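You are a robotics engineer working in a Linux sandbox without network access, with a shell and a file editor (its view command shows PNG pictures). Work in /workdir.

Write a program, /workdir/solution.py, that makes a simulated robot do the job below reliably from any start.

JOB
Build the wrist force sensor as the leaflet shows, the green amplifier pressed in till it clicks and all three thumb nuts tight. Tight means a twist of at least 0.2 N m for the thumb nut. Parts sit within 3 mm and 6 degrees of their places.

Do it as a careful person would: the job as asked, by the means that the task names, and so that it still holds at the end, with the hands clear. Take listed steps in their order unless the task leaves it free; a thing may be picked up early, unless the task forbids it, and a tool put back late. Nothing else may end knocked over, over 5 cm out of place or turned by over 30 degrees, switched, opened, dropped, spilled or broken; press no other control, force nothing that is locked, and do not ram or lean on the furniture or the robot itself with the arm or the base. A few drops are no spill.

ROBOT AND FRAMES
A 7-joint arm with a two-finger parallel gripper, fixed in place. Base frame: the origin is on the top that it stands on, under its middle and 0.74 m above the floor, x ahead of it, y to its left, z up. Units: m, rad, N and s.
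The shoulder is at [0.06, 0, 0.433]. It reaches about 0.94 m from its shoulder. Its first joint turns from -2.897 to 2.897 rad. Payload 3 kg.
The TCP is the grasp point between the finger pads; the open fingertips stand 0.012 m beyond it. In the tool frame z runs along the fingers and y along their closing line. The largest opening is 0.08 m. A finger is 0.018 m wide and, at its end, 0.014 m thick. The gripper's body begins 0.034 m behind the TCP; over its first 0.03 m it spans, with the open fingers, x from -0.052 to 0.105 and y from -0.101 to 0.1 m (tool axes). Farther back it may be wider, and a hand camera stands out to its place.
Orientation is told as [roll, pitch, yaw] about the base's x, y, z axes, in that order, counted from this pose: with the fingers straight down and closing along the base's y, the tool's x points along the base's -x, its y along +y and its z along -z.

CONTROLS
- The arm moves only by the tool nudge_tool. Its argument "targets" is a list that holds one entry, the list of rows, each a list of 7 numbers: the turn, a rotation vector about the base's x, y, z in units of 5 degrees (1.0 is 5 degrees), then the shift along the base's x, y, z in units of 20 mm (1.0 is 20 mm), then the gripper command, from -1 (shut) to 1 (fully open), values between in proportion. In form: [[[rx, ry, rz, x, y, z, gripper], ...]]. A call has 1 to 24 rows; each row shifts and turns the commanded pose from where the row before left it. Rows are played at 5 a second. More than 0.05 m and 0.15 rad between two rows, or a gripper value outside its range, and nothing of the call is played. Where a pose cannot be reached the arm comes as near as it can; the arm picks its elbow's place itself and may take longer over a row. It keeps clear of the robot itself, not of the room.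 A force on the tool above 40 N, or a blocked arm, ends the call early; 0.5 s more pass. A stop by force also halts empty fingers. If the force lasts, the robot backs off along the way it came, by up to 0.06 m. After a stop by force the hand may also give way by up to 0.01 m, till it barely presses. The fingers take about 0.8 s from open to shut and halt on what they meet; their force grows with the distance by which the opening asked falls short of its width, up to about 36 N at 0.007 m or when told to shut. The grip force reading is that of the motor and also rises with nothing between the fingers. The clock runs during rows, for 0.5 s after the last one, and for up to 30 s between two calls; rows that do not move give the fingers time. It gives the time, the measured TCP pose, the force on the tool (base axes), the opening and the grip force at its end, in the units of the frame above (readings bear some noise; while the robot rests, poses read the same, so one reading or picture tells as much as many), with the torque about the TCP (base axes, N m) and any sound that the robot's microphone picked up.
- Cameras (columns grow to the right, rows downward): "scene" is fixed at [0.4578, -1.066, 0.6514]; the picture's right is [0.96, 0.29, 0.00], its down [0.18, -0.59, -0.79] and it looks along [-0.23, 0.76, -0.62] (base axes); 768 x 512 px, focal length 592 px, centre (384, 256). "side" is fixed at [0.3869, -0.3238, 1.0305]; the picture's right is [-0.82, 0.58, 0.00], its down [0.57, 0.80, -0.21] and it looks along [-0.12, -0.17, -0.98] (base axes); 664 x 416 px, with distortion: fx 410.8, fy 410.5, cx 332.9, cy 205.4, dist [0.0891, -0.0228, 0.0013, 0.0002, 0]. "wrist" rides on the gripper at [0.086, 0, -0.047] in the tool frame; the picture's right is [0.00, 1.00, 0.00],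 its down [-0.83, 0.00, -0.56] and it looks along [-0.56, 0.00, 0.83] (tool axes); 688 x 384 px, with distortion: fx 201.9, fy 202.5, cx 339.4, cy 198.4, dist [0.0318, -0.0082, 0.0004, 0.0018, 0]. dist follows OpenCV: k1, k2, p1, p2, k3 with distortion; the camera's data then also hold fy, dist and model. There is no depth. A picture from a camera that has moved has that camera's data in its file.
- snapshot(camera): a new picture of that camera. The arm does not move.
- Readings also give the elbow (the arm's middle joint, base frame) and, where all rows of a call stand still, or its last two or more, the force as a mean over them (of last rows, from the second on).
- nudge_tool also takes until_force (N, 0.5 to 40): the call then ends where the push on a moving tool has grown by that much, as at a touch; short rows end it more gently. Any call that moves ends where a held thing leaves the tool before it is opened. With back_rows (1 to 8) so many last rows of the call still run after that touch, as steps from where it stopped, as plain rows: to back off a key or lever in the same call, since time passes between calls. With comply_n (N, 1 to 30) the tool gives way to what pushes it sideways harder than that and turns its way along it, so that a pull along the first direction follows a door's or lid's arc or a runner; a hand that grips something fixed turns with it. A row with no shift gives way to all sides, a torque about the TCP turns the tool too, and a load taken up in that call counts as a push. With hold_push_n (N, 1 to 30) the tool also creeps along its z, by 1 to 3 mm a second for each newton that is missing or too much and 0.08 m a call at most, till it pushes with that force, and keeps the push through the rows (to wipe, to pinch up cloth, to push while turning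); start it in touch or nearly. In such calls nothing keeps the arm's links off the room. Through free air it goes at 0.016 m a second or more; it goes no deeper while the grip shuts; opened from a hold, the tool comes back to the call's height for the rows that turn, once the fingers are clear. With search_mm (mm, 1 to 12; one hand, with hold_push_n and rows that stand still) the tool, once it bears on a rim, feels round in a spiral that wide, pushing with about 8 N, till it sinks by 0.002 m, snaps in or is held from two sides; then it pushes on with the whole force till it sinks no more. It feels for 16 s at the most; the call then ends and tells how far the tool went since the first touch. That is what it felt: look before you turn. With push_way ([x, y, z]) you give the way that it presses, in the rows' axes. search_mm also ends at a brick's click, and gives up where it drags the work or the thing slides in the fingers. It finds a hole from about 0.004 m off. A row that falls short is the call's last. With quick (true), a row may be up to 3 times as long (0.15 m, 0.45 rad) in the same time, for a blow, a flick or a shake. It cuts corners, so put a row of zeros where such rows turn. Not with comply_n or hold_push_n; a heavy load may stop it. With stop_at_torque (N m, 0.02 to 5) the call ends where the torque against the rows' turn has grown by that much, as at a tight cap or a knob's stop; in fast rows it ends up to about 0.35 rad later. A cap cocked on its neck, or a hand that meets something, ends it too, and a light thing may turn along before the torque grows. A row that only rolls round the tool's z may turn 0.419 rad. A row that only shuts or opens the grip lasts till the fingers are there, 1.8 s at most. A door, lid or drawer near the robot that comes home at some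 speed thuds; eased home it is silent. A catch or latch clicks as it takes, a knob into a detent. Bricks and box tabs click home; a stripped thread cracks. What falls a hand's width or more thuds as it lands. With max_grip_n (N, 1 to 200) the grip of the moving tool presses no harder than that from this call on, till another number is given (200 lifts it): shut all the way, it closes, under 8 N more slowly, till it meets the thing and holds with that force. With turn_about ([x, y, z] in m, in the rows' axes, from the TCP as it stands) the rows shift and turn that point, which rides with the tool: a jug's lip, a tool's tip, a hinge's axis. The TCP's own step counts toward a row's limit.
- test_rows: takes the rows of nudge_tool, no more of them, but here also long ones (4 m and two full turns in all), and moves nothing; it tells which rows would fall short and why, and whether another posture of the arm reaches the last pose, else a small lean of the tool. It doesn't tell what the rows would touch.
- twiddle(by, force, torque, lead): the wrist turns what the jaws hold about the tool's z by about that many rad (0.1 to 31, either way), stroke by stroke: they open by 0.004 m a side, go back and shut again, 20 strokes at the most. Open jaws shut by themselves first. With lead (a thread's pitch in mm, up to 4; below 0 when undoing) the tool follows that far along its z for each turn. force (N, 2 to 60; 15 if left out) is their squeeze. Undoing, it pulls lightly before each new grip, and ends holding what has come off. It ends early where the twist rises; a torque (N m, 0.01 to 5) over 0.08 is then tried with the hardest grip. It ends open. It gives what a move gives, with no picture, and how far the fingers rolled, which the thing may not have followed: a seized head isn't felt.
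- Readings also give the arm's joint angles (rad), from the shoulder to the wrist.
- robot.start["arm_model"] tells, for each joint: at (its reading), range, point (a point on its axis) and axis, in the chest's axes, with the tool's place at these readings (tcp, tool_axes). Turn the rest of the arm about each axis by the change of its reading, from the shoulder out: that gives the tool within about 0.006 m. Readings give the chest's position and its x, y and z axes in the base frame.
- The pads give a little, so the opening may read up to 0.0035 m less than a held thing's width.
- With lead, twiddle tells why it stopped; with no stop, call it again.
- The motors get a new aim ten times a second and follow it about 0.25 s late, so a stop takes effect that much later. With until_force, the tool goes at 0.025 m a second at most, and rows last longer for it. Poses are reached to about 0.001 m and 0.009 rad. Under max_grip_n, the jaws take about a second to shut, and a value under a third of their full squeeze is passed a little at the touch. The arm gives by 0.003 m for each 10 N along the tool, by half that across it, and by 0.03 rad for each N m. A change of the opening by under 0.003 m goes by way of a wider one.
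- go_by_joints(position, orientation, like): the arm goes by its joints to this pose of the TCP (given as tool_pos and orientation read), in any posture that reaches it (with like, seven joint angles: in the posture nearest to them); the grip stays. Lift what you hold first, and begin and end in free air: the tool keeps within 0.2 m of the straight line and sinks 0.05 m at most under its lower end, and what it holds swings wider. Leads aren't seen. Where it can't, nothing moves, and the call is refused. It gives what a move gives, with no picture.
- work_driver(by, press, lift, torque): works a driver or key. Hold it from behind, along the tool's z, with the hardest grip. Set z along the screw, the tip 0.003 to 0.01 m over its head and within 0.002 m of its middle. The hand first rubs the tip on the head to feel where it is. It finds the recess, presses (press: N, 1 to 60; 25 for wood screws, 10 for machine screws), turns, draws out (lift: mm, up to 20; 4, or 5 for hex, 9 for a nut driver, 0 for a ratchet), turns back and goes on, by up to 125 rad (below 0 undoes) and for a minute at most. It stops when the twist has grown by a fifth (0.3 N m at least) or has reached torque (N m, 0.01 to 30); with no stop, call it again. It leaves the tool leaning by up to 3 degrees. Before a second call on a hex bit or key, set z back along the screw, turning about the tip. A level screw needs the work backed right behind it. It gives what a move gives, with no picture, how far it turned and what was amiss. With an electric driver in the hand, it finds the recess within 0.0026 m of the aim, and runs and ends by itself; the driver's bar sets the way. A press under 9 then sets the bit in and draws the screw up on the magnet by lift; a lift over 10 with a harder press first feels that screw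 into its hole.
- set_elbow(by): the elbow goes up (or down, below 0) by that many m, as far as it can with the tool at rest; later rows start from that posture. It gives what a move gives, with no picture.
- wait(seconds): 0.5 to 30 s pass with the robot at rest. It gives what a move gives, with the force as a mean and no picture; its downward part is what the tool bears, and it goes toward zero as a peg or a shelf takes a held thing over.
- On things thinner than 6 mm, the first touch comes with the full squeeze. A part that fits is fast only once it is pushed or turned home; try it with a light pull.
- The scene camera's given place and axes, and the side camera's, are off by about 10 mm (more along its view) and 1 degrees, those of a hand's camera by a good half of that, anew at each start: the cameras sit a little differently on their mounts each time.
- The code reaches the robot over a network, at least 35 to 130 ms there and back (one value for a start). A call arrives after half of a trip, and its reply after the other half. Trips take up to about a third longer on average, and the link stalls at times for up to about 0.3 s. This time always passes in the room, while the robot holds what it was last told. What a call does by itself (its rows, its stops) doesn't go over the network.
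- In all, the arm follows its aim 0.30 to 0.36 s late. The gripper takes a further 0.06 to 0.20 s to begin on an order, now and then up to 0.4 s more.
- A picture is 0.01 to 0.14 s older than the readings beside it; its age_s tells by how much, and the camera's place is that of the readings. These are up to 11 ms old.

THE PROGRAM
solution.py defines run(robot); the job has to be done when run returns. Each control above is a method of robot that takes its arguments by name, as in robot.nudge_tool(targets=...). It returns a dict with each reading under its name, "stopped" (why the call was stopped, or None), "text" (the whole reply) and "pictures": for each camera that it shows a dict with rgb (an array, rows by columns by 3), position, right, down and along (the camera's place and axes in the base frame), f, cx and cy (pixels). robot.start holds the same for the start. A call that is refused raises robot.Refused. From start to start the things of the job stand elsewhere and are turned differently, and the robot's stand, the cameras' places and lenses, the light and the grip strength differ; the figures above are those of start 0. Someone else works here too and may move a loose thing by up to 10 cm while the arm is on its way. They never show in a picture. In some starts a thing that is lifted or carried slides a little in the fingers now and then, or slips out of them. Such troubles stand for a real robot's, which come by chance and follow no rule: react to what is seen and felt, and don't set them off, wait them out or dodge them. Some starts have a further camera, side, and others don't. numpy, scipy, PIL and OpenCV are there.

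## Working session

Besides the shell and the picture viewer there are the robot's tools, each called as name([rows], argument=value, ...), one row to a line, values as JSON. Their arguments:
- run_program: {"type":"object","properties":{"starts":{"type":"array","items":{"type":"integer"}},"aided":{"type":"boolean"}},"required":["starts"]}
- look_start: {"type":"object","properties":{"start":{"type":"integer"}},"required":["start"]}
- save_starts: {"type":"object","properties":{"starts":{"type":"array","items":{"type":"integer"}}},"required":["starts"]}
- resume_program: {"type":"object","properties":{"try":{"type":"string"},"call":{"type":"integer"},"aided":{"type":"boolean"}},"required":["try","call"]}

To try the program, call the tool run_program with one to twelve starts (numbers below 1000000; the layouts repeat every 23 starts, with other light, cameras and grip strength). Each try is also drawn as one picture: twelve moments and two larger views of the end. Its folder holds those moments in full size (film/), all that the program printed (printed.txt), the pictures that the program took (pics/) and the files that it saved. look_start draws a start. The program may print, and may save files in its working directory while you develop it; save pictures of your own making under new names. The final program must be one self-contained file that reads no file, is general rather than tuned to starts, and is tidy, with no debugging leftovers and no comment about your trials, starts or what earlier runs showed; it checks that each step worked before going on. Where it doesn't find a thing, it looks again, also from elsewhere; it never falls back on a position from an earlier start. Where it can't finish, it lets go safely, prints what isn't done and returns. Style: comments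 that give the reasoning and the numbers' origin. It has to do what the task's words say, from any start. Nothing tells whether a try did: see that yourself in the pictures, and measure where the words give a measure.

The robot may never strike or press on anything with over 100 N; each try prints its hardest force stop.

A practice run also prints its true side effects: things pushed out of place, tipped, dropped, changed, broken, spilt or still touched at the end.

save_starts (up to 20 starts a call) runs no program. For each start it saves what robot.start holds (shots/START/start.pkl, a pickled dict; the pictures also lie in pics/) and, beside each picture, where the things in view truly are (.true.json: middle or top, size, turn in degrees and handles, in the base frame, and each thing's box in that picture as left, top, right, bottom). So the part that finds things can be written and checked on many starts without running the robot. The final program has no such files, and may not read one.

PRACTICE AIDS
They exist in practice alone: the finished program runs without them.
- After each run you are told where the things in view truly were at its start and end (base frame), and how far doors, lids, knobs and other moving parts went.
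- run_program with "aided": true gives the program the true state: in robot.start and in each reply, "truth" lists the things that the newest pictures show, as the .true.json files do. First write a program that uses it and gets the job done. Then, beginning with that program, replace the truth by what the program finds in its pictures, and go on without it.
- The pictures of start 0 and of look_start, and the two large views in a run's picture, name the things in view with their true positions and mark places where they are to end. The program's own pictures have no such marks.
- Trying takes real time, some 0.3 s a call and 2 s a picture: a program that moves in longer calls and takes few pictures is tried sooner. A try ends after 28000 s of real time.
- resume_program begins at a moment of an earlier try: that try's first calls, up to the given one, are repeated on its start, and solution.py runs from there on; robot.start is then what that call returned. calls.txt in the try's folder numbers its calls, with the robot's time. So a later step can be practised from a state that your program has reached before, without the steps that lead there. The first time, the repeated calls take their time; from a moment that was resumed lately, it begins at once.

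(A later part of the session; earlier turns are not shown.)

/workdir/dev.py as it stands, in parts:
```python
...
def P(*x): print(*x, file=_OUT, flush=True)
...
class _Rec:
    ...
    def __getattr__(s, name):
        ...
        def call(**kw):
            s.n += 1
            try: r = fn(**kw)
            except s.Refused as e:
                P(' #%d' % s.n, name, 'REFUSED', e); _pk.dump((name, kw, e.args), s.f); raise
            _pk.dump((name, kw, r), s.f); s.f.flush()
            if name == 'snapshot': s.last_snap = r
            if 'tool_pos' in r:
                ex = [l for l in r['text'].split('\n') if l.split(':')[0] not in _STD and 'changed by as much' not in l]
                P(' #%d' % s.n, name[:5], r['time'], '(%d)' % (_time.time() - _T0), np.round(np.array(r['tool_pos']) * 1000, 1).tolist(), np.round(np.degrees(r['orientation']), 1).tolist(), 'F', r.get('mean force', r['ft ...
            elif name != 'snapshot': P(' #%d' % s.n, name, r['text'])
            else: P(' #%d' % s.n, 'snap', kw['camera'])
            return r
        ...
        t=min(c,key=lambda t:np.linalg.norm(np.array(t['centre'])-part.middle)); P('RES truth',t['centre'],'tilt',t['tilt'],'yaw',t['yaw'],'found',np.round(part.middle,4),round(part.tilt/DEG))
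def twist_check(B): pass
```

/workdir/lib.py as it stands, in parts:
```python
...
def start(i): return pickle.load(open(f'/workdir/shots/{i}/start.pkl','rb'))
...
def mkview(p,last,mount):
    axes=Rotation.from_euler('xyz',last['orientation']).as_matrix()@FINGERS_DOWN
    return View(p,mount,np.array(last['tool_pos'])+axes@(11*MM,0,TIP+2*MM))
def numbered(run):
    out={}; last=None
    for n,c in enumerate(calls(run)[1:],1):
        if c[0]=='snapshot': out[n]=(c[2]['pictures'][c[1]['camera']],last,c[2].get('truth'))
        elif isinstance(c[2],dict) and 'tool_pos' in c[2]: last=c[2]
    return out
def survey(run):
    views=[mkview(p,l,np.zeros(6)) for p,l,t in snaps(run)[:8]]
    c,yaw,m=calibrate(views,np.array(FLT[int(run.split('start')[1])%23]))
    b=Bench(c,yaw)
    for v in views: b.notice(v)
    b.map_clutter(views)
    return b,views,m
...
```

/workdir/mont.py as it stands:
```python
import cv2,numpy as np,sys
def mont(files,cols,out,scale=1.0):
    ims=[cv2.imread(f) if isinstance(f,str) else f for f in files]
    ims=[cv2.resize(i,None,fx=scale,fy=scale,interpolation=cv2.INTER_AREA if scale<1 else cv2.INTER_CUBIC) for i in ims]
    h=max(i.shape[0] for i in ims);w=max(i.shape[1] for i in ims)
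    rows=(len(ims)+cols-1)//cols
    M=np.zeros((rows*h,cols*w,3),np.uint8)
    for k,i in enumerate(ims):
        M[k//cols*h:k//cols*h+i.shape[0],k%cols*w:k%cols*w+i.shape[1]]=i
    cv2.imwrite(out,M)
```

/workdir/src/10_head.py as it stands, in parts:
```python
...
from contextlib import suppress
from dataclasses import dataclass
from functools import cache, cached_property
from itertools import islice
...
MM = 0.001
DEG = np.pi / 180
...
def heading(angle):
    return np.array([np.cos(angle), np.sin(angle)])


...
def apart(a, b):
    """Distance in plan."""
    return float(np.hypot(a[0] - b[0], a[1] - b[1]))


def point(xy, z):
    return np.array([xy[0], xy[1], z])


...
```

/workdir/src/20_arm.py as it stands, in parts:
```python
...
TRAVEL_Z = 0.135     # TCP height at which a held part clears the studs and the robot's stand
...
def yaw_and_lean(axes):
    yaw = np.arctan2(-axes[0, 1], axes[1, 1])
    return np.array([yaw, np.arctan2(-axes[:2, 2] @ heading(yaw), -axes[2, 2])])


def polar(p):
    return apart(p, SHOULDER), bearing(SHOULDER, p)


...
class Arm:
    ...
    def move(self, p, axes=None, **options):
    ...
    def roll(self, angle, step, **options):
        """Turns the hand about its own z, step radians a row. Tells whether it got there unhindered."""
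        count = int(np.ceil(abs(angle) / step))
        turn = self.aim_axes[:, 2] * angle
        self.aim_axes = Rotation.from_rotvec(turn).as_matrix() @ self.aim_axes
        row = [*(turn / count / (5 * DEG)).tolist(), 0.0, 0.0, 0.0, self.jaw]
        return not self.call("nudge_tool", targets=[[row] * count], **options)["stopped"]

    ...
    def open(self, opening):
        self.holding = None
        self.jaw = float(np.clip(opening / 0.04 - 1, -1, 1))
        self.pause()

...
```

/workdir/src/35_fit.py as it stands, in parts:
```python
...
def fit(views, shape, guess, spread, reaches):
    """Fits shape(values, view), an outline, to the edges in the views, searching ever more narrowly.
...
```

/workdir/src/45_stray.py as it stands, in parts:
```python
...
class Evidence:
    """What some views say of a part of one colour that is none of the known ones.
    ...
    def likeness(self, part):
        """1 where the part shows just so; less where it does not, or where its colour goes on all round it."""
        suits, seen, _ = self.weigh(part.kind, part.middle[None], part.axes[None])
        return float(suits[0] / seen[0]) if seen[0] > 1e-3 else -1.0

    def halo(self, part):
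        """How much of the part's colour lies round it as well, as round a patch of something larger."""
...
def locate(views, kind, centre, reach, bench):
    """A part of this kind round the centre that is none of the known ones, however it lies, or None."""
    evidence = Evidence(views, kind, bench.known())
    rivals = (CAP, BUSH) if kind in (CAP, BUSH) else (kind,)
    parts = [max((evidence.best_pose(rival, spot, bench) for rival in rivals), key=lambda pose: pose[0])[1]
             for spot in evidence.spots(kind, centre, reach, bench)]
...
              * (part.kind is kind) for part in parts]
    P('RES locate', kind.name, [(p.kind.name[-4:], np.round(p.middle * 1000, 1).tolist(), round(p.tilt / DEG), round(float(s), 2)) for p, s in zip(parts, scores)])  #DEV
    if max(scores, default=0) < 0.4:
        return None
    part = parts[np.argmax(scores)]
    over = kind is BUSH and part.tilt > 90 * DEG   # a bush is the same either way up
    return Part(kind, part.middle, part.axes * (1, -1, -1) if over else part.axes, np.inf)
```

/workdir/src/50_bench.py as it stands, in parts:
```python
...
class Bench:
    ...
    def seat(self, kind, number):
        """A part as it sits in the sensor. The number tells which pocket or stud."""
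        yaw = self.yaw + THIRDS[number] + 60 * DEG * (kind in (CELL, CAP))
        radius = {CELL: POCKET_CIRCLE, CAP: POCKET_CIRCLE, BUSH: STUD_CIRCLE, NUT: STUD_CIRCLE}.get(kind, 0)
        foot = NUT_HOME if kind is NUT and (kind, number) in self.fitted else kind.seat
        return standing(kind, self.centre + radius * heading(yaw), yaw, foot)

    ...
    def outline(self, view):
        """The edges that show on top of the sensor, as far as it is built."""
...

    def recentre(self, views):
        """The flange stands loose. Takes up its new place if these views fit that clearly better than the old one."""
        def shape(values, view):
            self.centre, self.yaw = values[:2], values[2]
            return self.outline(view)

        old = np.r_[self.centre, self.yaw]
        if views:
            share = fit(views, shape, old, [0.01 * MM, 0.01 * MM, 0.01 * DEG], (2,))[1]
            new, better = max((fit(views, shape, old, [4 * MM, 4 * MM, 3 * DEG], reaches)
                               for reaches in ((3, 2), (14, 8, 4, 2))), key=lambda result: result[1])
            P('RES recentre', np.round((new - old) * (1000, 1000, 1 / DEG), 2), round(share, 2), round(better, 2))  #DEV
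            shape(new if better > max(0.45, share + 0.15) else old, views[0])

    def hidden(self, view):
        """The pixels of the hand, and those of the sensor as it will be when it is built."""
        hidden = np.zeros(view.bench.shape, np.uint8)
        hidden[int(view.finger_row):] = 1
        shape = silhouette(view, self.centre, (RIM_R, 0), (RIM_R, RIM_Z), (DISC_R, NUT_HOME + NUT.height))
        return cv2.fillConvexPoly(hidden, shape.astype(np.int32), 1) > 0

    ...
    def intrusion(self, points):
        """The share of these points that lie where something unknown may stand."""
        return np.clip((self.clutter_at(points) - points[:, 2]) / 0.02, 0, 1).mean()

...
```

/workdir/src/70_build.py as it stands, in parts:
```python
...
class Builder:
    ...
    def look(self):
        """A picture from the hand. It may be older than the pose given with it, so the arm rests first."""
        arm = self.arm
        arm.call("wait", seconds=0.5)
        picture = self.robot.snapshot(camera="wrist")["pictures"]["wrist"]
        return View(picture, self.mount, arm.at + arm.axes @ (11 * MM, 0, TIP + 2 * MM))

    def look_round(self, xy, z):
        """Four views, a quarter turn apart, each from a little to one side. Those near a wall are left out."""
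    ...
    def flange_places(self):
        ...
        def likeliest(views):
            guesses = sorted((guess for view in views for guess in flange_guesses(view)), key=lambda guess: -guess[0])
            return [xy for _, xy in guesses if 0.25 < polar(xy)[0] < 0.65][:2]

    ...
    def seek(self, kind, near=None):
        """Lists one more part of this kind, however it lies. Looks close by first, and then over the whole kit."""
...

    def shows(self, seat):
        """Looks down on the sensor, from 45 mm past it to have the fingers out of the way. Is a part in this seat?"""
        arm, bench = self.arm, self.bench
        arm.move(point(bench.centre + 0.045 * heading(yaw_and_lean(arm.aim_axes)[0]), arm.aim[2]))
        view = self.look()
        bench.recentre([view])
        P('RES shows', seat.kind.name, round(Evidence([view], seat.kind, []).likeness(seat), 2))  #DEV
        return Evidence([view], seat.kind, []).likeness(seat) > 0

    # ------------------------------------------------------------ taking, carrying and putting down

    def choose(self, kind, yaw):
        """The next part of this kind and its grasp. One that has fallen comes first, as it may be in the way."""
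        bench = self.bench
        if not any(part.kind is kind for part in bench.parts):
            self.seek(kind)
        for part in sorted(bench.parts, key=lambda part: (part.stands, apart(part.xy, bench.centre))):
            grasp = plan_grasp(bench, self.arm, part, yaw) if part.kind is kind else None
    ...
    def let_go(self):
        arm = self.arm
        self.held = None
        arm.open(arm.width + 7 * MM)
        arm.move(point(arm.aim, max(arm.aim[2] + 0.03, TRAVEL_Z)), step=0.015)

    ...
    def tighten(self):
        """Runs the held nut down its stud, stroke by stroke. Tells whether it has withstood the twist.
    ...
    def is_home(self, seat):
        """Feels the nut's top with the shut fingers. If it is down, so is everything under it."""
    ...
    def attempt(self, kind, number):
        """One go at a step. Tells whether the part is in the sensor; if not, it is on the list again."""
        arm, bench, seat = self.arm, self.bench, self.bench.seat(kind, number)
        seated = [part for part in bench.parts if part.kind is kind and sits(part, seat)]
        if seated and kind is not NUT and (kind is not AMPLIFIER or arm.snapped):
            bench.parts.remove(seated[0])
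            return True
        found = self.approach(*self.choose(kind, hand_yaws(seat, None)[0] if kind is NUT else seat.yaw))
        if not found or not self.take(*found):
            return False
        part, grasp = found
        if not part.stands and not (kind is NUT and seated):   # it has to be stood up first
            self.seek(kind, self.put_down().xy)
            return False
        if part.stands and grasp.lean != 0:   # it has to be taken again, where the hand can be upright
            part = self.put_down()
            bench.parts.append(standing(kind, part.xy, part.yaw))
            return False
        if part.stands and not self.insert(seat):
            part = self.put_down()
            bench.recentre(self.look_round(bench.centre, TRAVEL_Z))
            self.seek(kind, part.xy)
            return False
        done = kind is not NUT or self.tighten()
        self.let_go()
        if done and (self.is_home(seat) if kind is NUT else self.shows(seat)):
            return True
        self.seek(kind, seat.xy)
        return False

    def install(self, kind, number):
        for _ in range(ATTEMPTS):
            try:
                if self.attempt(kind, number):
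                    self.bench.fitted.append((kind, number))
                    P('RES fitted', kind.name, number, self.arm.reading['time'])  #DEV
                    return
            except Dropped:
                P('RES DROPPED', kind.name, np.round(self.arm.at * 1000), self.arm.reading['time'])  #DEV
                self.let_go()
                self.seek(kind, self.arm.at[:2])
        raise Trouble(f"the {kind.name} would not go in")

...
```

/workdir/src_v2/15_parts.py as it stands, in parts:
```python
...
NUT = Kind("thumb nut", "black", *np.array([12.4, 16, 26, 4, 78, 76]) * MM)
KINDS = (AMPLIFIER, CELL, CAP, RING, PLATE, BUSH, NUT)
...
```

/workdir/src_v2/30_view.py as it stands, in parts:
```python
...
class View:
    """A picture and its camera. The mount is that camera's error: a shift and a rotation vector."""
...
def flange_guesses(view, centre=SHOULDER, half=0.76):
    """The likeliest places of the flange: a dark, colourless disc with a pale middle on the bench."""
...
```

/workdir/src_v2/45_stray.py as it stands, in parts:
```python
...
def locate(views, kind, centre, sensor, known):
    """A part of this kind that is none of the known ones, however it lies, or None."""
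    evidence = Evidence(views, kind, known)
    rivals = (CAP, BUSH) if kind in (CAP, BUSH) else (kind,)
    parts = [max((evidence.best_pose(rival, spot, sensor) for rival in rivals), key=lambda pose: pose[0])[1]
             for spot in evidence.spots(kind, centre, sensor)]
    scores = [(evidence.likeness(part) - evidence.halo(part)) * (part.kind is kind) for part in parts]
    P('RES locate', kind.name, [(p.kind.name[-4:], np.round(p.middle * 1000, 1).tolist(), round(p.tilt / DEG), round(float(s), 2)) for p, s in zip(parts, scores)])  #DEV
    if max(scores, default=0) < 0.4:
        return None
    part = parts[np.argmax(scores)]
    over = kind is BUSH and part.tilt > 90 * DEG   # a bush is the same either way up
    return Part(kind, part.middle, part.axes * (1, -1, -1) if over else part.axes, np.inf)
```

```bash
cd /workdir && python - <<'P'
s=open('/workdir/src/45_stray.py').read()
s=s.replace(" + PRIOR * matrices[:, 2, 2]","").replace("PRIOR = 0.01  #DEV\n","")
s=s.replace('''    scores = [(evidence.likeness(part) - evidence.halo(part)) * (part.kind is kind) for part in parts]
''','''    # The real part scores 0.6 or more. Where some other thing stood from the start, a likeness must be better.
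    scores = [(evidence.likeness(part) - evidence.halo(part) - 0.3 * bench.intrusion(part.points * (1, 1, 0)))
              * (part.kind is kind) for part in parts]
''')
open('/workdir/src/45_stray.py','w').write(s)
P
cat > t21.py <<'P'
from lib import *
for i in range(23):
    S=start(i); out=[]
    for n,p in S['pictures'].items():
        if n!='wrist': out+= [(round(s,2),n,np.round(xy*1000).tolist(),round(polar(xy)[0],2)) for s,xy in flange_guesses(View(p))]
    print(i,sorted(out,reverse=True)[:3])
P
python t21.py; cat > t22.py <<'P'
# recentre on the check pictures of earlier runs, also from a wrong old place
from lib import *
import lib
for run in sys.argv[1:]:
    N=numbered(run); b,_,m=survey(run); c0,y0=b.centre.copy(),b.yaw; last=None; rng=np.random.default_rng(0)
    for l in open(f'runs/{run}/out.txt'):
        if 'snap wrist' in l: last=int(l.split()[0][1:])
        elif l.startswith('RES fitted'):
            k=[k for k in KINDS if k.name in l][0]; v=mkview(*N[last][:2],m); log=[]
            lib.P=lambda *a:log.append(a)
            b.centre,b.yaw=c0,y0; b.recentre([v]); r=[f'{log[0][1]} {log[0][2]} {log[0][3]}']
            for d in (2,4,8):
                b.centre,b.yaw=c0+d*MM*heading(rng.uniform(0,7)),y0+rng.normal()*d*0.5*DEG; b.recentre([v]); r.append(f'{apart(b.centre,c0)*1000:.1f}/{(b.yaw-y0)/DEG:.1f}')
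            print(run[4:],k.name[-4:],*r,sep=' | ')
            b.fitted.append((k,int(l.split()[-2])))
P
python t22.py 017_start3 017_start13
```

```text
0 [(1.39, 'side', [240.0, -396.0], 0.43), (1.35, 'scene', [236.0, -380.0], 0.42), (0.83, 'scene', [188.0, -544.0], 0.56)]
1 [(1.4, 'side', [236.0, -392.0], 0.43), (1.37, 'scene', [256.0, -408.0], 0.45), (0.8, 'side', [100.0, -88.0], 0.1)]
2 [(1.39, 'side', [400.0, 240.0], 0.42), (1.34, 'scene', [412.0, 264.0], 0.44), (0.87, 'side', [556.0, 188.0], 0.53)]
3 [(1.4, 'side', [228.0, -384.0], 0.42), (1.38, 'scene', [220.0, -392.0], 0.42), (0.93, 'scene', [40.0, -96.0], 0.1)]
4 [(1.39, 'side', [376.0, -288.0], 0.43), (1.23, 'scene', [332.0, -272.0], 0.38), (0.93, 'side', [120.0, -48.0], 0.08)]
5 [(1.4, 'side', [248.0, -392.0], 0.43), (1.36, 'scene', [224.0, -400.0], 0.43), (0.85, 'side', [144.0, -556.0], 0.56)]
6 [(1.4, 'side', [400.0, 188.0], 0.39), (1.38, 'scene', [380.0, 180.0], 0.37), (0.85, 'side', [564.0, 144.0], 0.52)]
7 [(1.37, 'side', [236.0, -396.0], 0.43), (1.32, 'scene', [232.0, -376.0], 0.41), (0.83, 'scene', [100.0, -28.0], 0.05)]
8 [(1.4, 'side', [240.0, -400.0], 0.44), (1.35, 'scene', [224.0, -404.0], 0.44), (0.84, 'side', [116.0, -560.0], 0.56)]
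9 [(1.39, 'side', [348.0, -296.0], 0.41), (1.38, 'scene', [352.0, -280.0], 0.4), (0.83, 'scene', [176.0, -212.0], 0.24)]
10 [(1.38, 'side', [240.0, -388.0], 0.43), (1.33, 'scene', [224.0, -404.0], 0.44), (0.91, 'scene', [80.0, -88.0], 0.09)]
11 [(1.38, 'side', [240.0, -396.0], 0.43), (1.31, 'scene', [248.0, -408.0], 0.45), (0.85, 'scene', [484.0, -320.0], 0.53)]
12 [(1.4, 'side', [248.0, -396.0], 0.44), (1.39, 'scene', [252.0, -388.0], 0.43), (0.94, 'scene', [104.0, -72.0], 0.08)]
13 [(1.4, 'side', [240.0, -404.0], 0.44), (1.36, 'scene', [236.0, -400.0], 0.44), (0.83, 'side', [320.0, 32.0], 0.26)]
14 [(1.39, 'side', [232.0, -396.0], 0.43), (1.35, 'scene', [216.0, -384.0], 0.41), (0.9, 'scene', [60.0, -68.0], 0.07)]
15 [(1.39, 'side', [224.0, -384.0], 0.42), (1.35, 'scene', [244.0, -376.0], 0.42), (0.81, 'scene', [460.0, -344.0], 0.53)]
16 [(1.38, 'scene', [212.0, -376.0], 0.41), (1.36, 'side', [232.0, -392.0], 0.43), (0.92, 'side', [380.0, -600.0], 0.68)]
17 [(1.4, 'side', [236.0, -404.0], 0.44), (1.36, 'scene', [220.0, -396.0], 0.43), (0.88, 'scene', [456.0, -248.0], 0.47)]
18 [(1.35, 'scene', [336.0, 280.0], 0.39), (1.12, 'side', [348.0, 280.0], 0.4), (0.85, 'scene', [96.0, 44.0], 0.06)]
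19 [(1.39, 'side', [400.0, 220.0], 0.4), (1.37, 'scene', [404.0, 224.0], 0.41), (0.88, 'scene', [572.0, 192.0], 0.55)]
20 [(1.37, 'side', [236.0, -404.0], 0.44), (1.3, 'scene', [248.0, -392.0], 0.43), (0.84, 'side', [416.0, -320.0], 0.48)]
21 [(1.39, 'scene', [356.0, -272.0], 0.4), (1.3, 'side', [336.0, -284.0], 0.4), (0.98, 'scene', [140.0, -188.0], 0.2)]
22 [(1.4, 'side', [184.0, -388.0], 0.41), (1.37, 'scene', [204.0, -400.0], 0.43), (0.87, 'side', [136.0, -560.0], 0.57)]
start3 | fier | [-0.14  0.27 -1.2 ] 0.92 0.92 | 0.3/-1.2 | 0.3/-0.1 | 0.3/-1.2
start3 | cell | [-0.03 -0.09  0.6 ] 0.76 0.72 | 2.0/0.9 | 0.1/1.0 | 0.1/1.3
start3 | cell | [-0.04  0.4  -0.02] 0.69 0.73 | 0.4/-0.0 | 0.4/0.0 | 0.4/-0.0
start3 | cell | [-0.21 -0.15  0.88] 0.75 0.75 | 0.3/0.9 | 0.3/0.9 | 0.3/0.9
start3 |  cap | [-0.12 -0.18  1.06] 0.72 0.77 | 0.2/1.1 | 0.2/1.1 | 0.2/1.1
start3 |  cap | [0.55 0.24 0.18] 0.68 0.68 | 0.6/0.2 | 0.6/0.2 | 0.6/0.2
start3 |  cap | [-0.11  0.18  0.16] 0.68 0.69 | 2.0/-0.1 | 0.2/0.2 | 0.2/0.2
start3 | ring | [0.31 0.13 0.05] 0.64 0.65 | 0.3/0.1 | 0.3/0.1 | 0.3/0.1
start3 | late | [-0.65 -8.7  19.41] 0.04 0.15 | 2.0/1.3 | 4.0/-2.4 | 8.0/2.6
start3 | bush | [-0.43 -0.42  0.11] 0.71 0.72 | 0.6/0.1 | 0.6/0.1 | 0.6/0.1
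start3 | bush | [-0.12 -0.3  -0.6 ] 0.65 0.65 | 0.3/-0.6 | 0.3/-0.6 | 0.3/-0.6
start3 | bush | [-0.26  0.25 -0.95] 0.61 0.62 | 0.4/-0.9 | 0.4/-0.9 | 8.0/2.7
start13 | fier | [ 0.15 -0.03 -0.08] 0.82 0.83 | 0.2/-0.0 | 0.2/-0.1 | 0.1/0.4
start13 | cell | [-0.28  0.09  1.98] 0.63 0.65 | 0.3/2.0 | 0.3/1.3 | 0.3/1.4
start13 | cell | [ 0.08  0.05 -1.8 ] 0.65 0.71 | 2.0/-0.2 | 0.1/-1.8 | 0.1/-1.8
start13 | cell | [-0.24  0.41 -1.44] 0.6 0.64 | 2.0/1.0 | 0.5/-1.4 | 0.5/-1.4
start13 |  cap | [ 0.17  0.29 -0.26] 0.72 0.73 | 0.3/-0.3 | 0.4/-0.2 | 0.3/-0.3
start13 |  cap | [ 0.39 -0.05 -0.18] 0.72 0.75 | 2.0/-0.2 | 0.4/-0.2 | 0.4/-0.2
start13 |  cap | [-0.53  0.51 -0.98] 0.58 0.63 | 2.0/-0.1 | 0.7/-1.0 | 0.7/-1.0
start13 | ring | [-0.8   0.28 -1.23] 0.45 0.43 | 2.0/0.8 | 4.0/-0.6 | 8.0/7.8
start13 | late | [ 3.26 -3.61 10.16] 0.05 0.13 | 2.0/1.3 | 4.0/-2.4 | 8.0/2.6
start13 | bush | [ 0.42  0.73 -0.81] 0.65 0.73 | 0.8/-1.3 | 0.8/-0.8 | 0.8/-0.8
start13 | bush | [ 0.05  0.77 -6.46] 0.35 0.52 | 0.8/-6.5 | 0.8/-6.5 | 0.7/-0.9
start13 | bush | [-0.22  0.98 -0.36] 0.45 0.47 | 2.0/1.3 | 4.0/-4.4 | 8.0/2.7
```

```bash
cd /workdir && python - <<'P'
s=open('/workdir/src/50_bench.py').read()
a=s.index('    def recentre(self, views):'); b=s.index('    def hidden(self, view):')
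s=s[:a]+'''    def better_place(self, views):
        """The flange's centre and yaw by these views, or None unless they fit clearly better than the old ones."""
        def shape(values, view):
            moved = copy(self)
            moved.centre, moved.yaw = values[:2], values[2]
            return moved.outline(view)

        old = np.r_[self.centre, self.yaw]
        share = fit(views, shape, old, [0.01 * MM, 0.01 * MM, 0.01 * DEG], (2,))[1]
        new, better = max((fit(views, shape, old, [4 * MM, 4 * MM, 2 * DEG], reaches)
                           for reaches in ((3, 2), (14, 8, 4, 2))), key=lambda result: result[1])
        P('RES recentre', len(views), np.round((new - old) * (1000, 1000, 1 / DEG), 2), round(share, 2), round(better, 2))  #DEV
        return (new[:2], new[2]) if better > max(0.35, share + 0.1) else None

'''+s[b:]
open('/workdir/src/50_bench.py','w').write(s)
s=open('/workdir/src/10_head.py').read()
s=s.replace("from dataclasses import dataclass\n","from copy import copy\nfrom dataclasses import dataclass\n")
open('/workdir/src/10_head.py','w').write(s)
s=open('/workdir/src/70_build.py').read()
a=s.index('    def shows(self, seat):'); b=s.index('    # ------------------------------------------------------------ taking')
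s=s[:a]+'''    def look_at_sensor(self):
        """A view down on the sensor, from 45 mm past it so that the fingers are out of the way."""
        arm = self.arm
        arm.move(point(self.bench.centre + 0.045 * heading(yaw_and_lean(arm.aim_axes)[0]), arm.aim[2]))
        return self.look()

    def follow_flange(self):
        """The flange stands loose, so it is measured anew, from all sides, whenever its place is in doubt."""
        bench = self.bench
        views = self.look_round(bench.centre, TRAVEL_Z)
        if len(views) > 1:
            bench.centre, bench.yaw = bench.better_place(views) or (bench.centre, bench.yaw)

'''+s[b:]
s=s.replace('''            return [xy for _, xy in guesses if 0.25 < polar(xy)[0] < 0.65][:2]''','''            return [xy for score, xy in guesses if score > 1][:2]   # of 1.4 at best; other dark things get less''')
s=s.replace('''            bench.recentre(self.look_round(bench.centre, TRAVEL_Z))
''','''            self.follow_flange()
''')
s=s.replace('''            bench.parts.remove(seated[0])
            return True
''','''            bench.parts.remove(seated[0])
            bench.fitted.append((kind, number))
            return True
''')
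s=s.replace('''        done = kind is not NUT or self.tighten()
        self.let_go()
        if done and (self.is_home(seat) if kind is NUT else self.shows(seat)):
            return True
        self.seek(kind, seat.xy)
        return False
''','''        tight = kind is NUT and self.tighten()
        self.let_go()
        tight = tight and self.is_home(seat)
        view = self.look_at_sensor()
        P('RES shows', seat.kind.name, round(Evidence([view], seat.kind, []).likeness(seat), 2))  #DEV
        if not (tight if kind is NUT else Evidence([view], kind, []).likeness(seat) > 0):
            self.seek(kind, seat.xy)
            return False
        bench.fitted.append((kind, number))
        if bench.better_place([view]):
            self.follow_flange()
        return True
''')
s=s.replace('''                    self.bench.fitted.append((kind, number))
                    P('RES fitted\'''','''                    P('RES fitted\'''')
open('/workdir/src/70_build.py','w').write(s)
s=open('/workdir/dev.py').read()
s=s.replace("def twist_check(B): pass\n","""def twist_check(B):
    if (NUT,0) in B.bench.fitted or not TWISTCHECK: return
    a=B.arm; out=[]
    for _ in range(8):
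        a.roll(0.02,0.02); out.append((round(yaw_and_lean(a.axes)[0],3),a.reading['torque'][2]))
        if abs(a.reading['torque'][2])>0.33: break
    P('RES static twist',out)
TWISTCHECK=True
CAPTIME=1900
""")
s=s.replace("            if name == 'snapshot': s.last_snap = r\n","            if name == 'snapshot': s.last_snap = r\n            if r.get('time', 0) > CAPTIME: raise RuntimeError('dev time cap')\n")
open('/workdir/dev.py','w').write(s)
P
sh mk.sh; cat > res.sh <<'E'
# short account of a run's log
for r in "$@"; do echo "== $r"; grep "RES\|REFUSED" /workdir/runs/$r/out.txt | grep -v "RES way\|RES parts" | cut -c5-170; done
E
cat > brief.py <<'E'
import sys,re
for r in sys.argv[1:]:
    out=[]; 
    for l in open(f'/workdir/runs/{r}/out.txt'):
        if l.startswith('RES fitted'): out.append(l.split()[-3][:4]+'@'+l.split()[-1].split('.')[0])
        elif l.startswith('RES DROPPED'): out.append('DROP')
        elif l.startswith('RES locate'): out.append('loc')
        elif l.startswith('RES put down'): out.append('put')
        elif l.startswith('RES search'): out.append('srch')
        elif l.startswith('RES high way'): out.append('HIGH')
        elif l.startswith('RES recentre') and l.split()[2]!='1': out.append('RECENTRE')
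        elif l.startswith('RES parts'): out.append('n='+l.split()[2])
        elif 'REFUSED' in l: out.append('REFUSED')
        elif 'out of reach' in l: out.append('OOR')
        elif 'STOP' in l and 'go_by' in l: out.append('JSTOP')
    print(r,' '.join(out))
E
```

```text
(no output)
```

run_program(starts=[2,22,18,21], aided=true)

```text
start 2: the program ran to its end; ended at 1148 s after 648 calls; force stops 0; side effects: none; picture: runs/018_start2/film.png
truly, at the start (base frame, m): load cell middle [0.273, 0.11, 0.013], turned -50.0 degrees; load cap middle [0.237, 0.361, 0.006], turned 81.0 degrees; preload bush middle [0.284, 0.185, 0.008], turned -168.0 degrees; load cell middle [0.234, 0.29, 0.013], turned 97.0 degrees; load cap middle [0.357, 0.394, 0.006], turned 29.0 degrees; preload bush middle [0.437, 0.362, 0.008], turned 87.0 degrees; load cell middle [0.289, 0.302, 0.013], turned 107.0 degrees; load cap middle [0.139, 0.253, 0.006], turned -48.0 degrees; preload bush middle [0.335, 0.142, 0.008], turned -2.0 degrees; housing ring middle [0.566, 0.356, 0.015], turned -13.0 degrees; tool plate middle [0.553, 0.18, 0.011], turned -172.0 degrees; amplifier module middle [0.385, 0.06, 0.008], turned -165.0 degrees; thumb nut middle [0.423, 0.111, 0.008], turned -170.0 degrees; thumb nut middle [0.074, 0.381, 0.008], turned 87.0 degrees; thumb nut middle [0.311, 0.376, 0.008], turned 176.0 degrees; sensor flange middle [0.395, 0.235, 0.039], turned 180.0 degrees
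truly, at the end (base frame, m): load cell middle [0.427, 0.253, 0.028], turned 135.0 degrees; load cap middle [0.395, 0.197, 0.04], turned -82.0 degrees; preload bush middle [0.359, 0.213, 0.061], turned -126.0 degrees; load cell middle [0.395, 0.197, 0.028], turned -71.0 degrees; load cap middle [0.362, 0.253, 0.04], turned 30.0 degrees; preload bush middle [0.431, 0.215, 0.06], turned 113.0 degrees; load cell middle [0.362, 0.253, 0.028], turned 108.0 degrees; load cap middle [0.427, 0.254, 0.04], turned -47.0 degrees; preload bush middle [0.394, 0.276, 0.06], turned 69.0 degrees; housing ring middle [0.396, 0.234, 0.031], turned -9.0 degrees; tool plate middle [0.395, 0.235, 0.056], turned -179.0 degrees; amplifier module middle [0.395, 0.234, 0.03], turned -179.0 degrees; thumb nut middle [0.394, 0.276, 0.076], turned 82.0 degrees; thumb nut middle [0.431, 0.214, 0.076], turned 71.0 degrees; thumb nut middle [0.359, 0.213, 0.076], turned 127.0 degrees; sensor flange middle [0.395, 0.234, 0.039], turned -179.0 degrees

start 22: the program ran to its end; ended at 327 s after 192 calls; force stops 0; side effects: none; picture: runs/018_start22/film.png
truly, at the start (base frame, m): load cell middle [0.025, -0.411, 0.013], turned -151.0 degrees; load cap middle [0.138, -0.255, 0.006], turned -23.0 degrees; preload bush middle [0.317, -0.345, 0.008], turned 178.0 degrees; load cell middle [0.323, -0.261, 0.013], turned -114.0 degrees; load cap middle [0.085, -0.29, 0.006], turned -16.0 degrees; preload bush middle [0.34, -0.185, 0.008], turned 150.0 degrees; load cell middle [0.244, -0.139, 0.013], turned 155.0 degrees; load cap middle [0.212, -0.268, 0.006], turned 142.0 degrees; preload bush middle [0.28, -0.052, 0.008], turned 143.0 degrees; housing ring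 middle [0.332, -0.561, 0.015], turned 82.0 degrees; tool plate middle [0.133, -0.563, 0.011], turned -132.0 degrees; amplifier module middle [0.287, -0.443, 0.008], turned -7.0 degrees; thumb nut middle [0.014, -0.494, 0.008], turned -121.0 degrees; thumb nut middle [0.221, -0.203, 0.008], turned -82.0 degrees; thumb nut middle [0.029, -0.341, 0.008], turned 76.0 degrees; force sensor leaflet middle [-0.146, -0.472, 0.133], turned 82.0 degrees
truly, at the end (base frame, m): load cell middle [0.205, -0.363, 0.029], turned -121.0 degrees; load cap middle [0.321, -0.266, 0.006], turned -23.0 degrees; preload bush middle [0.317, -0.345, 0.008], turned 178.0 degrees; load cell middle [0.148, -0.394, 0.029], turned -126.0 degrees; load cap middle [0.148, -0.394, 0.041], turned -13.0 degrees; preload bush middle [0.34, -0.185, 0.008], turned 150.0 degrees; load cell middle [0.205, -0.428, 0.029], turned -100.0 degrees; load cap middle [0.205, -0.363, 0.041], turned 172.0 degrees; preload bush middle [0.28, -0.052, 0.008], turned 143.0 degrees; housing ring middle [0.332, -0.561, 0.015], turned 82.0 degrees; tool plate middle [0.133, -0.563, 0.011], turned -132.0 degrees; amplifier module middle [0.185, -0.395, 0.03], turned 0.0 degrees; thumb nut middle [0.014, -0.494, 0.008], turned -121.0 degrees; thumb nut middle [0.221, -0.203, 0.008], turned -82.0 degrees; thumb nut middle [0.029, -0.341, 0.008], turned 76.0 degrees; sensor flange middle [0.185, -0.395, 0.039], turned 90.0 degrees
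Not done, as the arm finds no way with the load cap: load cap 3, housing ring 1, tool plate 1, preload bush 1, preload bush 2, preload bush 3, thumb nut 1, thumb nut 2, thumb nut 3

start 18: the program ran to its end; ended at 304 s after 173 calls; force stops 0; side effects: none; picture: runs/018_start18/film.png
truly, at the start (base frame, m): load cell middle [0.47, 0.174, 0.013], turned 159.0 degrees; load cap middle [0.355, 0.139, 0.006], turned -20.0 degrees; preload bush middle [0.08, 0.341, 0.008], turned 132.0 degrees; load cell middle [0.304, 0.454, 0.013], turned -110.0 degrees; load cap middle [0.015, 0.424, 0.006], turned 102.0 degrees; preload bush middle [0.248, 0.317, 0.008], turned 177.0 degrees; load cell middle [0.02, 0.353, 0.013], turned 42.0 degrees; load cap middle [0.128, 0.236, 0.006], turned 52.0 degrees; preload bush middle [0.354, 0.472, 0.008], turned -151.0 degrees; housing ring middle [0.529, 0.368, 0.015], turned 115.0 degrees; tool plate middle [0.572, 0.19, 0.011], turned 172.0 degrees; amplifier module middle [0.402, 0.109, 0.008], turned -31.0 degrees; thumb nut middle [0.35, 0.393, 0.008], turned -52.0 degrees; thumb nut middle [0.255, 0.417, 0.008], turned 124.0 degrees; thumb nut middle [0.299, 0.174, 0.008], turned 89.0 degrees; sensor flange middle [0.345, 0.285, 0.039], turned 180.0 degrees
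truly, at the end (base frame, m): load cell middle [0.312, 0.303, 0.029], turned 169.0 degrees; load cap middle [0.312, 0.303, 0.041], turned -17.0 degrees; preload bush middle [0.08, 0.341, 0.008], turned 132.0 degrees; load cell middle [0.345, 0.246, 0.029], turned -101.0 degrees; load cap middle [0.015, 0.424, 0.006], turned 102.0 degrees; preload bush middle [0.248, 0.317, 0.008], turned 177.0 degrees; load cell middle [0.378, 0.303, 0.029], turned 42.0 degrees; load cap middle [0.128, 0.237, 0.006], turned 45.0 degrees; preload bush middle [0.354, 0.472, 0.008], turned -151.0 degrees; housing ring middle [0.529, 0.368, 0.015], turned 115.0 degrees; tool plate middle [0.572, 0.19, 0.011], turned 172.0 degrees; amplifier module middle [0.345, 0.285, 0.03], turned -90.0 degrees; thumb nut middle [0.35, 0.393, 0.008], turned -52.0 degrees; thumb nut middle [0.255, 0.417, 0.008], turned 124.0 degrees; thumb nut middle [0.299, 0.174, 0.008], turned 89.0 degrees; sensor flange middle [0.345, 0.285, 0.039], turned -180.0 degrees
Not done, as the arm finds no way with the load cap: load cap 2, load cap 3, housing ring 1, tool plate 1, preload bush 1, preload bush 2, preload bush 3, thumb nut 1, thumb nut 2, thumb nut 3

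start 21: the program ran to its end; ended at 197 s after 124 calls; force stops 0; side effects: none; picture: runs/018_start21/film.png
truly, at the start (base frame, m): load cell middle [0.636, -0.38, 0.013], turned 39.0 degrees; load cap middle [0.487, -0.167, 0.006], turned -30.0 degrees; preload bush middle [0.416, -0.105, 0.008], turned -133.0 degrees; load cell middle [0.46, -0.43, 0.013], turned 37.0 degrees; load cap middle [0.404, -0.449, 0.006], turned -42.0 degrees; preload bush middle [0.36, -0.389, 0.008], turned 135.0 degrees; load cell middle [0.531, -0.298, 0.013], turned 76.0 degrees; load cap middle [0.418, -0.383, 0.006], turned 161.0 degrees; preload bush middle [0.487, -0.306, 0.008], turned -56.0 degrees; housing ring middle [0.191, -0.368, 0.015], turned -3.0 degrees; tool plate middle [0.139, -0.193, 0.011], turned 26.0 degrees; amplifier module middle [0.755, -0.282, 0.008], turned -82.0 degrees; thumb nut middle [0.497, -0.369, 0.008], turned 88.0 degrees; thumb nut middle [0.273, -0.165, 0.008], turned -105.0 degrees; thumb nut middle [0.584, -0.414, 0.008], turned 15.0 degrees; sensor flange middle [0.355, -0.285, 0.039], turned 0.0 degrees
truly, at the end (base frame, m): load cell middle [0.636, -0.38, 0.013], turned 39.0 degrees; load cap middle [0.487, -0.167, 0.006], turned -30.0 degrees; preload bush middle [0.416, -0.105, 0.008], turned -133.0 degrees; load cell middle [0.46, -0.43, 0.013], turned 37.0 degrees; load cap middle [0.404, -0.449, 0.006], turned -42.0 degrees; preload bush middle [0.36, -0.389, 0.008], turned 135.0 degrees; load cell middle [0.531, -0.298, 0.013], turned 76.0 degrees; load cap middle [0.418, -0.383, 0.006], turned 161.0 degrees; preload bush middle [0.487, -0.306, 0.008], turned -56.0 degrees; housing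 ring middle [0.191, -0.368, 0.015], turned -3.0 degrees; tool plate middle [0.139, -0.193, 0.011], turned 26.0 degrees; amplifier module middle [0.803, -0.366, 0.008], turned -84.0 degrees; thumb nut middle [0.497, -0.369, 0.008], turned 88.0 degrees; thumb nut middle [0.273, -0.165, 0.008], turned -105.0 degrees; thumb nut middle [0.584, -0.414, 0.008], turned 15.0 degrees; tennis ball middle [0.043, -0.374, 0.037], turned 3.0 degrees
Not done, as the amplifier is not to be found: amplifier 1, load cell 1, load cell 2, load cell 3, load cap 1, load cap 2, load cap 3, housing ring 1, tool plate 1, preload bush 1, preload bush 2, preload bush 3, thumb nut 1, thumb nut 2, thumb nut 3
```

```bash
cd /workdir; python brief.py 018_start2; sh res.sh 018_start2 | grep -v "plan\|grip" | cut -c1-150; tail -22 runs/018_start22/out.txt | cut -c1-250;  tail -16 runs/018_start18/out.txt | cut -c1-250
```

```text
018_start2 n=15 ampl@81 cell@110 srch cell@151 REFUSED REFUSED REFUSED srch cell@206 cap@237 cap@272 put cap@337 loc loc srch ring@445 RECENTRE plat@501 RECENTRE bush@554 bush@595 srch bush@638 nut@804 nut@986 nut@1146
== 018_start2
start 2
flange [395.81 235.09] 90.42379232360175 [ 2.   1.1 -7.8 -2.1  0.4  3.4]
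down amplifier [-0.81 -0.19 -0.1 ] [ 0.7  0.3 -2.3] True
shows amplifier 0.75
recentre 1 [-0.3  -0.02 -0.2 ] 0.72 0.72
fitted amplifier 0 81.3
down load cell [-0.35  0.06 -0.1 ] [0.6 0.3 0.7] True
shows load cell 0.68
recentre 1 [-0.37 -0.03 -0.62] 0.75 0.8
fitted load cell 0 110.2
down load cell [ 1.01 -0.3   5.9 ] [ 0.1 -0.7  0.8] True
search load cell [-2.39 -2.2   0.8 ] [-1.46  0.05  6.34] True
shows load cell 0.93
recentre 1 [-0.22 -0.3  -1.01] 0.71 0.75
fitted load cell 1 151.5
7 go_by_joints REFUSED it found no way there; nothing moved
9 go_by_joints REFUSED it found no way there; nothing moved
0 go_by_joints REFUSED it found no way there; nothing moved
down load cell [0.29 0.88 6.  ] [-0.3  0.5  0.5] True
search load cell [-1.11  0.38  0.1 ] [-0.64 -1.88  6.8 ] True
shows load cell 0.93
recentre 1 [-0.25  0.24 -0.45] 0.75 0.75
fitted load cell 2 206.3
down load cap [0.08 0.75 0.5 ] [-0.8 -0.5  0.5] True
shows load cap 0.81
recentre 1 [-0.38  0.34 -0.91] 0.62 0.65
fitted load cap 0 237.0
down load cap [-0.49 -0.17  0.7 ] [-0.1  0.4  0.8] True
shows load cap 1.0
recentre 1 [ 0.03  0.71 -0.01] 0.77 0.78
fitted load cap 1 272.0
put down [196. 349.  19.] [-90. -25.]
down load cap [0.22 0.27 0.2 ] [-0.1  0.1  1.1] True
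shows load cap 0.91
recentre 1 [ 0.24  0.5  -0.04] 0.73 0.71
fitted load cap 2 337.1
locate housing ring [('ring', [625.0, 311.7, 15.3], 0, 0.96)]
locate housing ring [('ring', [625.0, 311.6, 15.3], 0, 0.95)]
truth [0.624, 0.312, 0.015] tilt 0 yaw -11.0 found [0.625  0.3116 0.0153] 0
down housing ring [0.14 0.56 4.94] [ 0.4  0.1 -1.7] True
search housing ring [-2.36 -2.04 -0.36] [-0.15  0.11  6.38] True
shows housing ring 0.41
recentre 1 [0.29 0.67 0.01] 0.65 0.64
fitted housing ring 0 445.4
in hand [ 0.  -0.4] [0.6 0.1] 0.47
down tool plate [0.4  0.45 0.5 ] [-0.3  0.3 -1.6] True
shows tool plate 0.94
recentre 1 [ 0.69  1.09 -0.05] 0.33 0.86
recentre 4 [ 0.8   0.93 -0.05] 0.77 0.81
fitted tool plate 0 501.4
down preload bush [-0.6   1.09 -0.  ] [-0.1 -0.4  2.6] True
shows preload bush 0.29
recentre 1 [0.58 0.98 0.24] 0.39 0.65
recentre 4 [0.62 0.53 0.26] 0.66 0.67
fitted preload bush 0 554.9
down preload bush [0.63 0.22 0.4 ] [-0.2  1.   1.6] True
shows preload bush 0.66
recentre 1 [0.36 0.06 0.62] 0.52 0.57
fitted preload bush 1 595.5
down preload bush [ 0.29  0.17 22.4 ] [-0.2  0.   0. ] True
search preload bush [-0.81 -1.33 -0.3 ] [-0.78  0.38  6.42] True
shows preload bush 0.48
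recentre 1 [-0.4   0.06 -0.27] 0.44 0.46
fitted preload bush 2 638.4
down thumb nut [-0.15 -0.61 -0.2 ] [ 0.2 -0.1 -0.4] True
pull [-3.04  1.59 -5.09]
static twist [(np.float64(-0.792), 0.24), (np.float64(-0.815), 0.19), (np.float64(-0.834), 0.26), (np.float64(-0.855), 0.24), (np.float64(-0.875), 0.2
nut top -0.1 [0.8 0.7 0.8]
shows thumb nut 0.65
recentre 1 [-0.86  0.34 -0.89] 0.43 0.47
fitted thumb nut 0 804.1
down thumb nut [ 0.13 -0.2   0.1 ] [-0.5 -0.1  1.5] True
pull [-3.53  6.28 -6.17]
nut top 0.3 [-0.4  0.4 -0.2]
shows thumb nut 0.51
recentre 1 [-0.92 -0.41 -0.33] 0.42 0.42
fitted thumb nut 1 986.3
down thumb nut [ 0.1  -0.68 -0.8 ] [ 0.5 -0.3  0.5] True
pull [-3.23  0.89 -4.76]
nut top 0.1 [-0.3 -0.5  0.5]
shows thumb nut 0.48
recentre 1 [-0.51 -0.37  0.28] 0.43 0.46
fitted thumb nut 2 1146.1
 #177 go_by_joints REFUSED it found no way there; nothing moved
RES way None
RES way None
RES high way
 #178 go_by_joints REFUSED it found no way there; nothing moved
 #179 go_by_joints REFUSED it found no way there; nothing moved
 #180 go_by_joints REFUSED it found no way there; nothing moved
RES high way
 #181 go_by_joints REFUSED it found no way there; nothing moved
 #182 go_by_joints REFUSED it found no way there; nothing moved
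 #183 go_by_joints REFUSED it found no way there; nothing moved
 #184 go_by_joints REFUSED it found no way there; nothing moved
 #185 go_by_joints REFUSED it found no way there; nothing moved
 #186 go_by_joints REFUSED it found no way there; nothing moved
RES way (13, [135, 117, 99, 81, 63, 51, 51, 51, 51, 51, 51, 51, 51])
 #187 nudge 315.1 (320) [321.5, -266.2, 50.4] [0.0, 0.0, -60.1] F [-0.7, -0.2, 0.1] w 17.4 q [-1.0, 0.8, 0.3, 2.2, 2.3, -0.3, -2.0] 
RES put down [ 322. -266.   15.] [-60.   0.]
 #188 nudge 317.9 (323) [321.2, -266.1, 14.0] [-0.1, -0.1, -60.0] F [0.2, 0.4, 0.0] w 17.4 q [-0.9, 0.8, 0.2, 2.2, 2.3, -0.2, -2.0] STOP
 #189 nudge 319.2 (324) [321.2, -266.1, 13.9] [-0.1, 0.0, -60.0] F [0.02, -0.34, 0.07] w 24.3 q [-0.9, 0.8, 0.2, 2.2, 2.3, -0.2, -2.0] 
 #190 nudge 321.7 (325) [321.3, -267.1, 136.1] [-0.1, -0.1, -60.0] F [-0.1, 0.4, 1.1] w 24.3 q [-1.2, 0.6, 0.6, 2.3, 2.4, -0.5, -2.2] 
 #191 go_by 325.9 (327) [321.4, -267.6, 135.7] [0.1, -0.3, -61.0] F [0.9, -0.4, -0.2] w 24.3 q [-0.8, 0.3, 0.0, 2.8, -0.0, 0.1, 0.3] 
 #192 nudge 327.2 (329) [321.6, -267.7, 199.4] [-0.1, -0.1, -61.0] F [-0.3, -0.2, 0.3] w 24.3 q [-0.8, 0.0, -0.0, 2.8, -0.0, 0.3, 0.3] 
RES high way
 #164 nudge 292.1 (291) [129.4, 240.0, 67.3] [-0.1, 49.8, 59.9] F [-0.3, 0.2, -0.1] w 17.3 q [1.1, 0.6, 0.1, 2.5, 0.1, 0.9, 0.1]  out of reach, approached as far as the arm can: row 1 (row 1: the arm would meet the robot's body; short by 0.024 m and 
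RES high way
 #165 nudge 293.1 (292) [129.4, 240.0, 67.3] [-0.1, 49.8, 59.9] F [1.1, 0.4, 0.2] w 17.3 q [1.1, 0.6, 0.1, 2.5, 0.1, 0.9, 0.1]  out of reach, approached as far as the arm can: row 1 (row 1: the arm would meet the robot's body; short by 0.022 m and 0.
RES high way
 #166 nudge 294.1 (293) [129.4, 239.9, 67.3] [-0.1, 49.8, 59.9] F [0.7, 0.2, -0.2] w 17.3 q [1.1, 0.6, 0.1, 2.5, 0.1, 0.9, 0.1]  out of reach, approached as far as the arm can: row 1 (row 1: the arm would meet the robot's body; short by 0.022 m and 0
RES high way
 #167 nudge 295.1 (294) [129.4, 240.0, 67.3] [-0.1, 49.8, 59.9] F [-0.4, 0.4, 0.2] w 17.3 q [1.1, 0.6, 0.1, 2.5, 0.1, 0.9, 0.1]  out of reach, approached as far as the arm can: row 1 (row 1: the arm would meet the robot's body; short by 0.023 m and 0
RES high way
 #168 nudge 296.1 (295) [129.4, 240.0, 67.3] [-0.1, 49.8, 59.9] F [0.2, 0.0, -0.2] w 17.3 q [1.1, 0.6, 0.1, 2.5, 0.1, 0.9, 0.1]  out of reach, approached as far as the arm can: row 1 (row 1: the arm would meet the robot's body; short by 0.023 m and 0
RES high way
 #169 nudge 297.1 (296) [129.4, 240.0, 67.4] [-0.1, 49.8, 59.9] F [0.0, -0.3, 0.2] w 17.3 q [1.1, 0.6, 0.1, 2.5, 0.1, 0.9, 0.1]  out of reach, approached as far as the arm can: row 1 (row 1: the arm would meet the robot's body; short by 0.022 m and 0
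 #170 nudge 300.3 (298) [129.1, 239.6, 18.1] [-0.1, 49.9, 59.9] F [0.3, 1.0, -0.8] w 17.0 q [1.1, 0.8, 0.1, 2.4, 0.1, 0.8, 0.0] STOP
 #171 nudge 301.6 (299) [129.2, 239.7, 18.1] [-0.1, 50.0, 59.9] F [0.17, 0.22, -0.19] w 24.0 q [1.1, 0.8, 0.1, 2.4, 0.1, 0.8, 0.0] 
 #172 nudge 303.2 (300) [129.4, 238.5, 65.7] [-0.1, 49.9, 59.9] F [0.7, -0.1, -0.1] w 24.0 q [1.1, 0.6, 0.1, 2.5, 0.1, 0.9, 0.1]  out of reach, approached as far as the arm can: row 4 (row 4: the arm would meet the robot's body; short by 0.011 m and 
 #173 nudge 304.2 (301) [129.3, 238.5, 65.6] [-0.1, 50.0, 59.9] F [-0.1, 0.5, 0.9] w 24.0 q [1.1, 0.6, 0.1, 2.5, 0.1, 0.9, 0.1]  out of reach, approached as far as the arm can: row 1 (row 1: the arm would meet the robot's body; short by 0.024 m and 0
```

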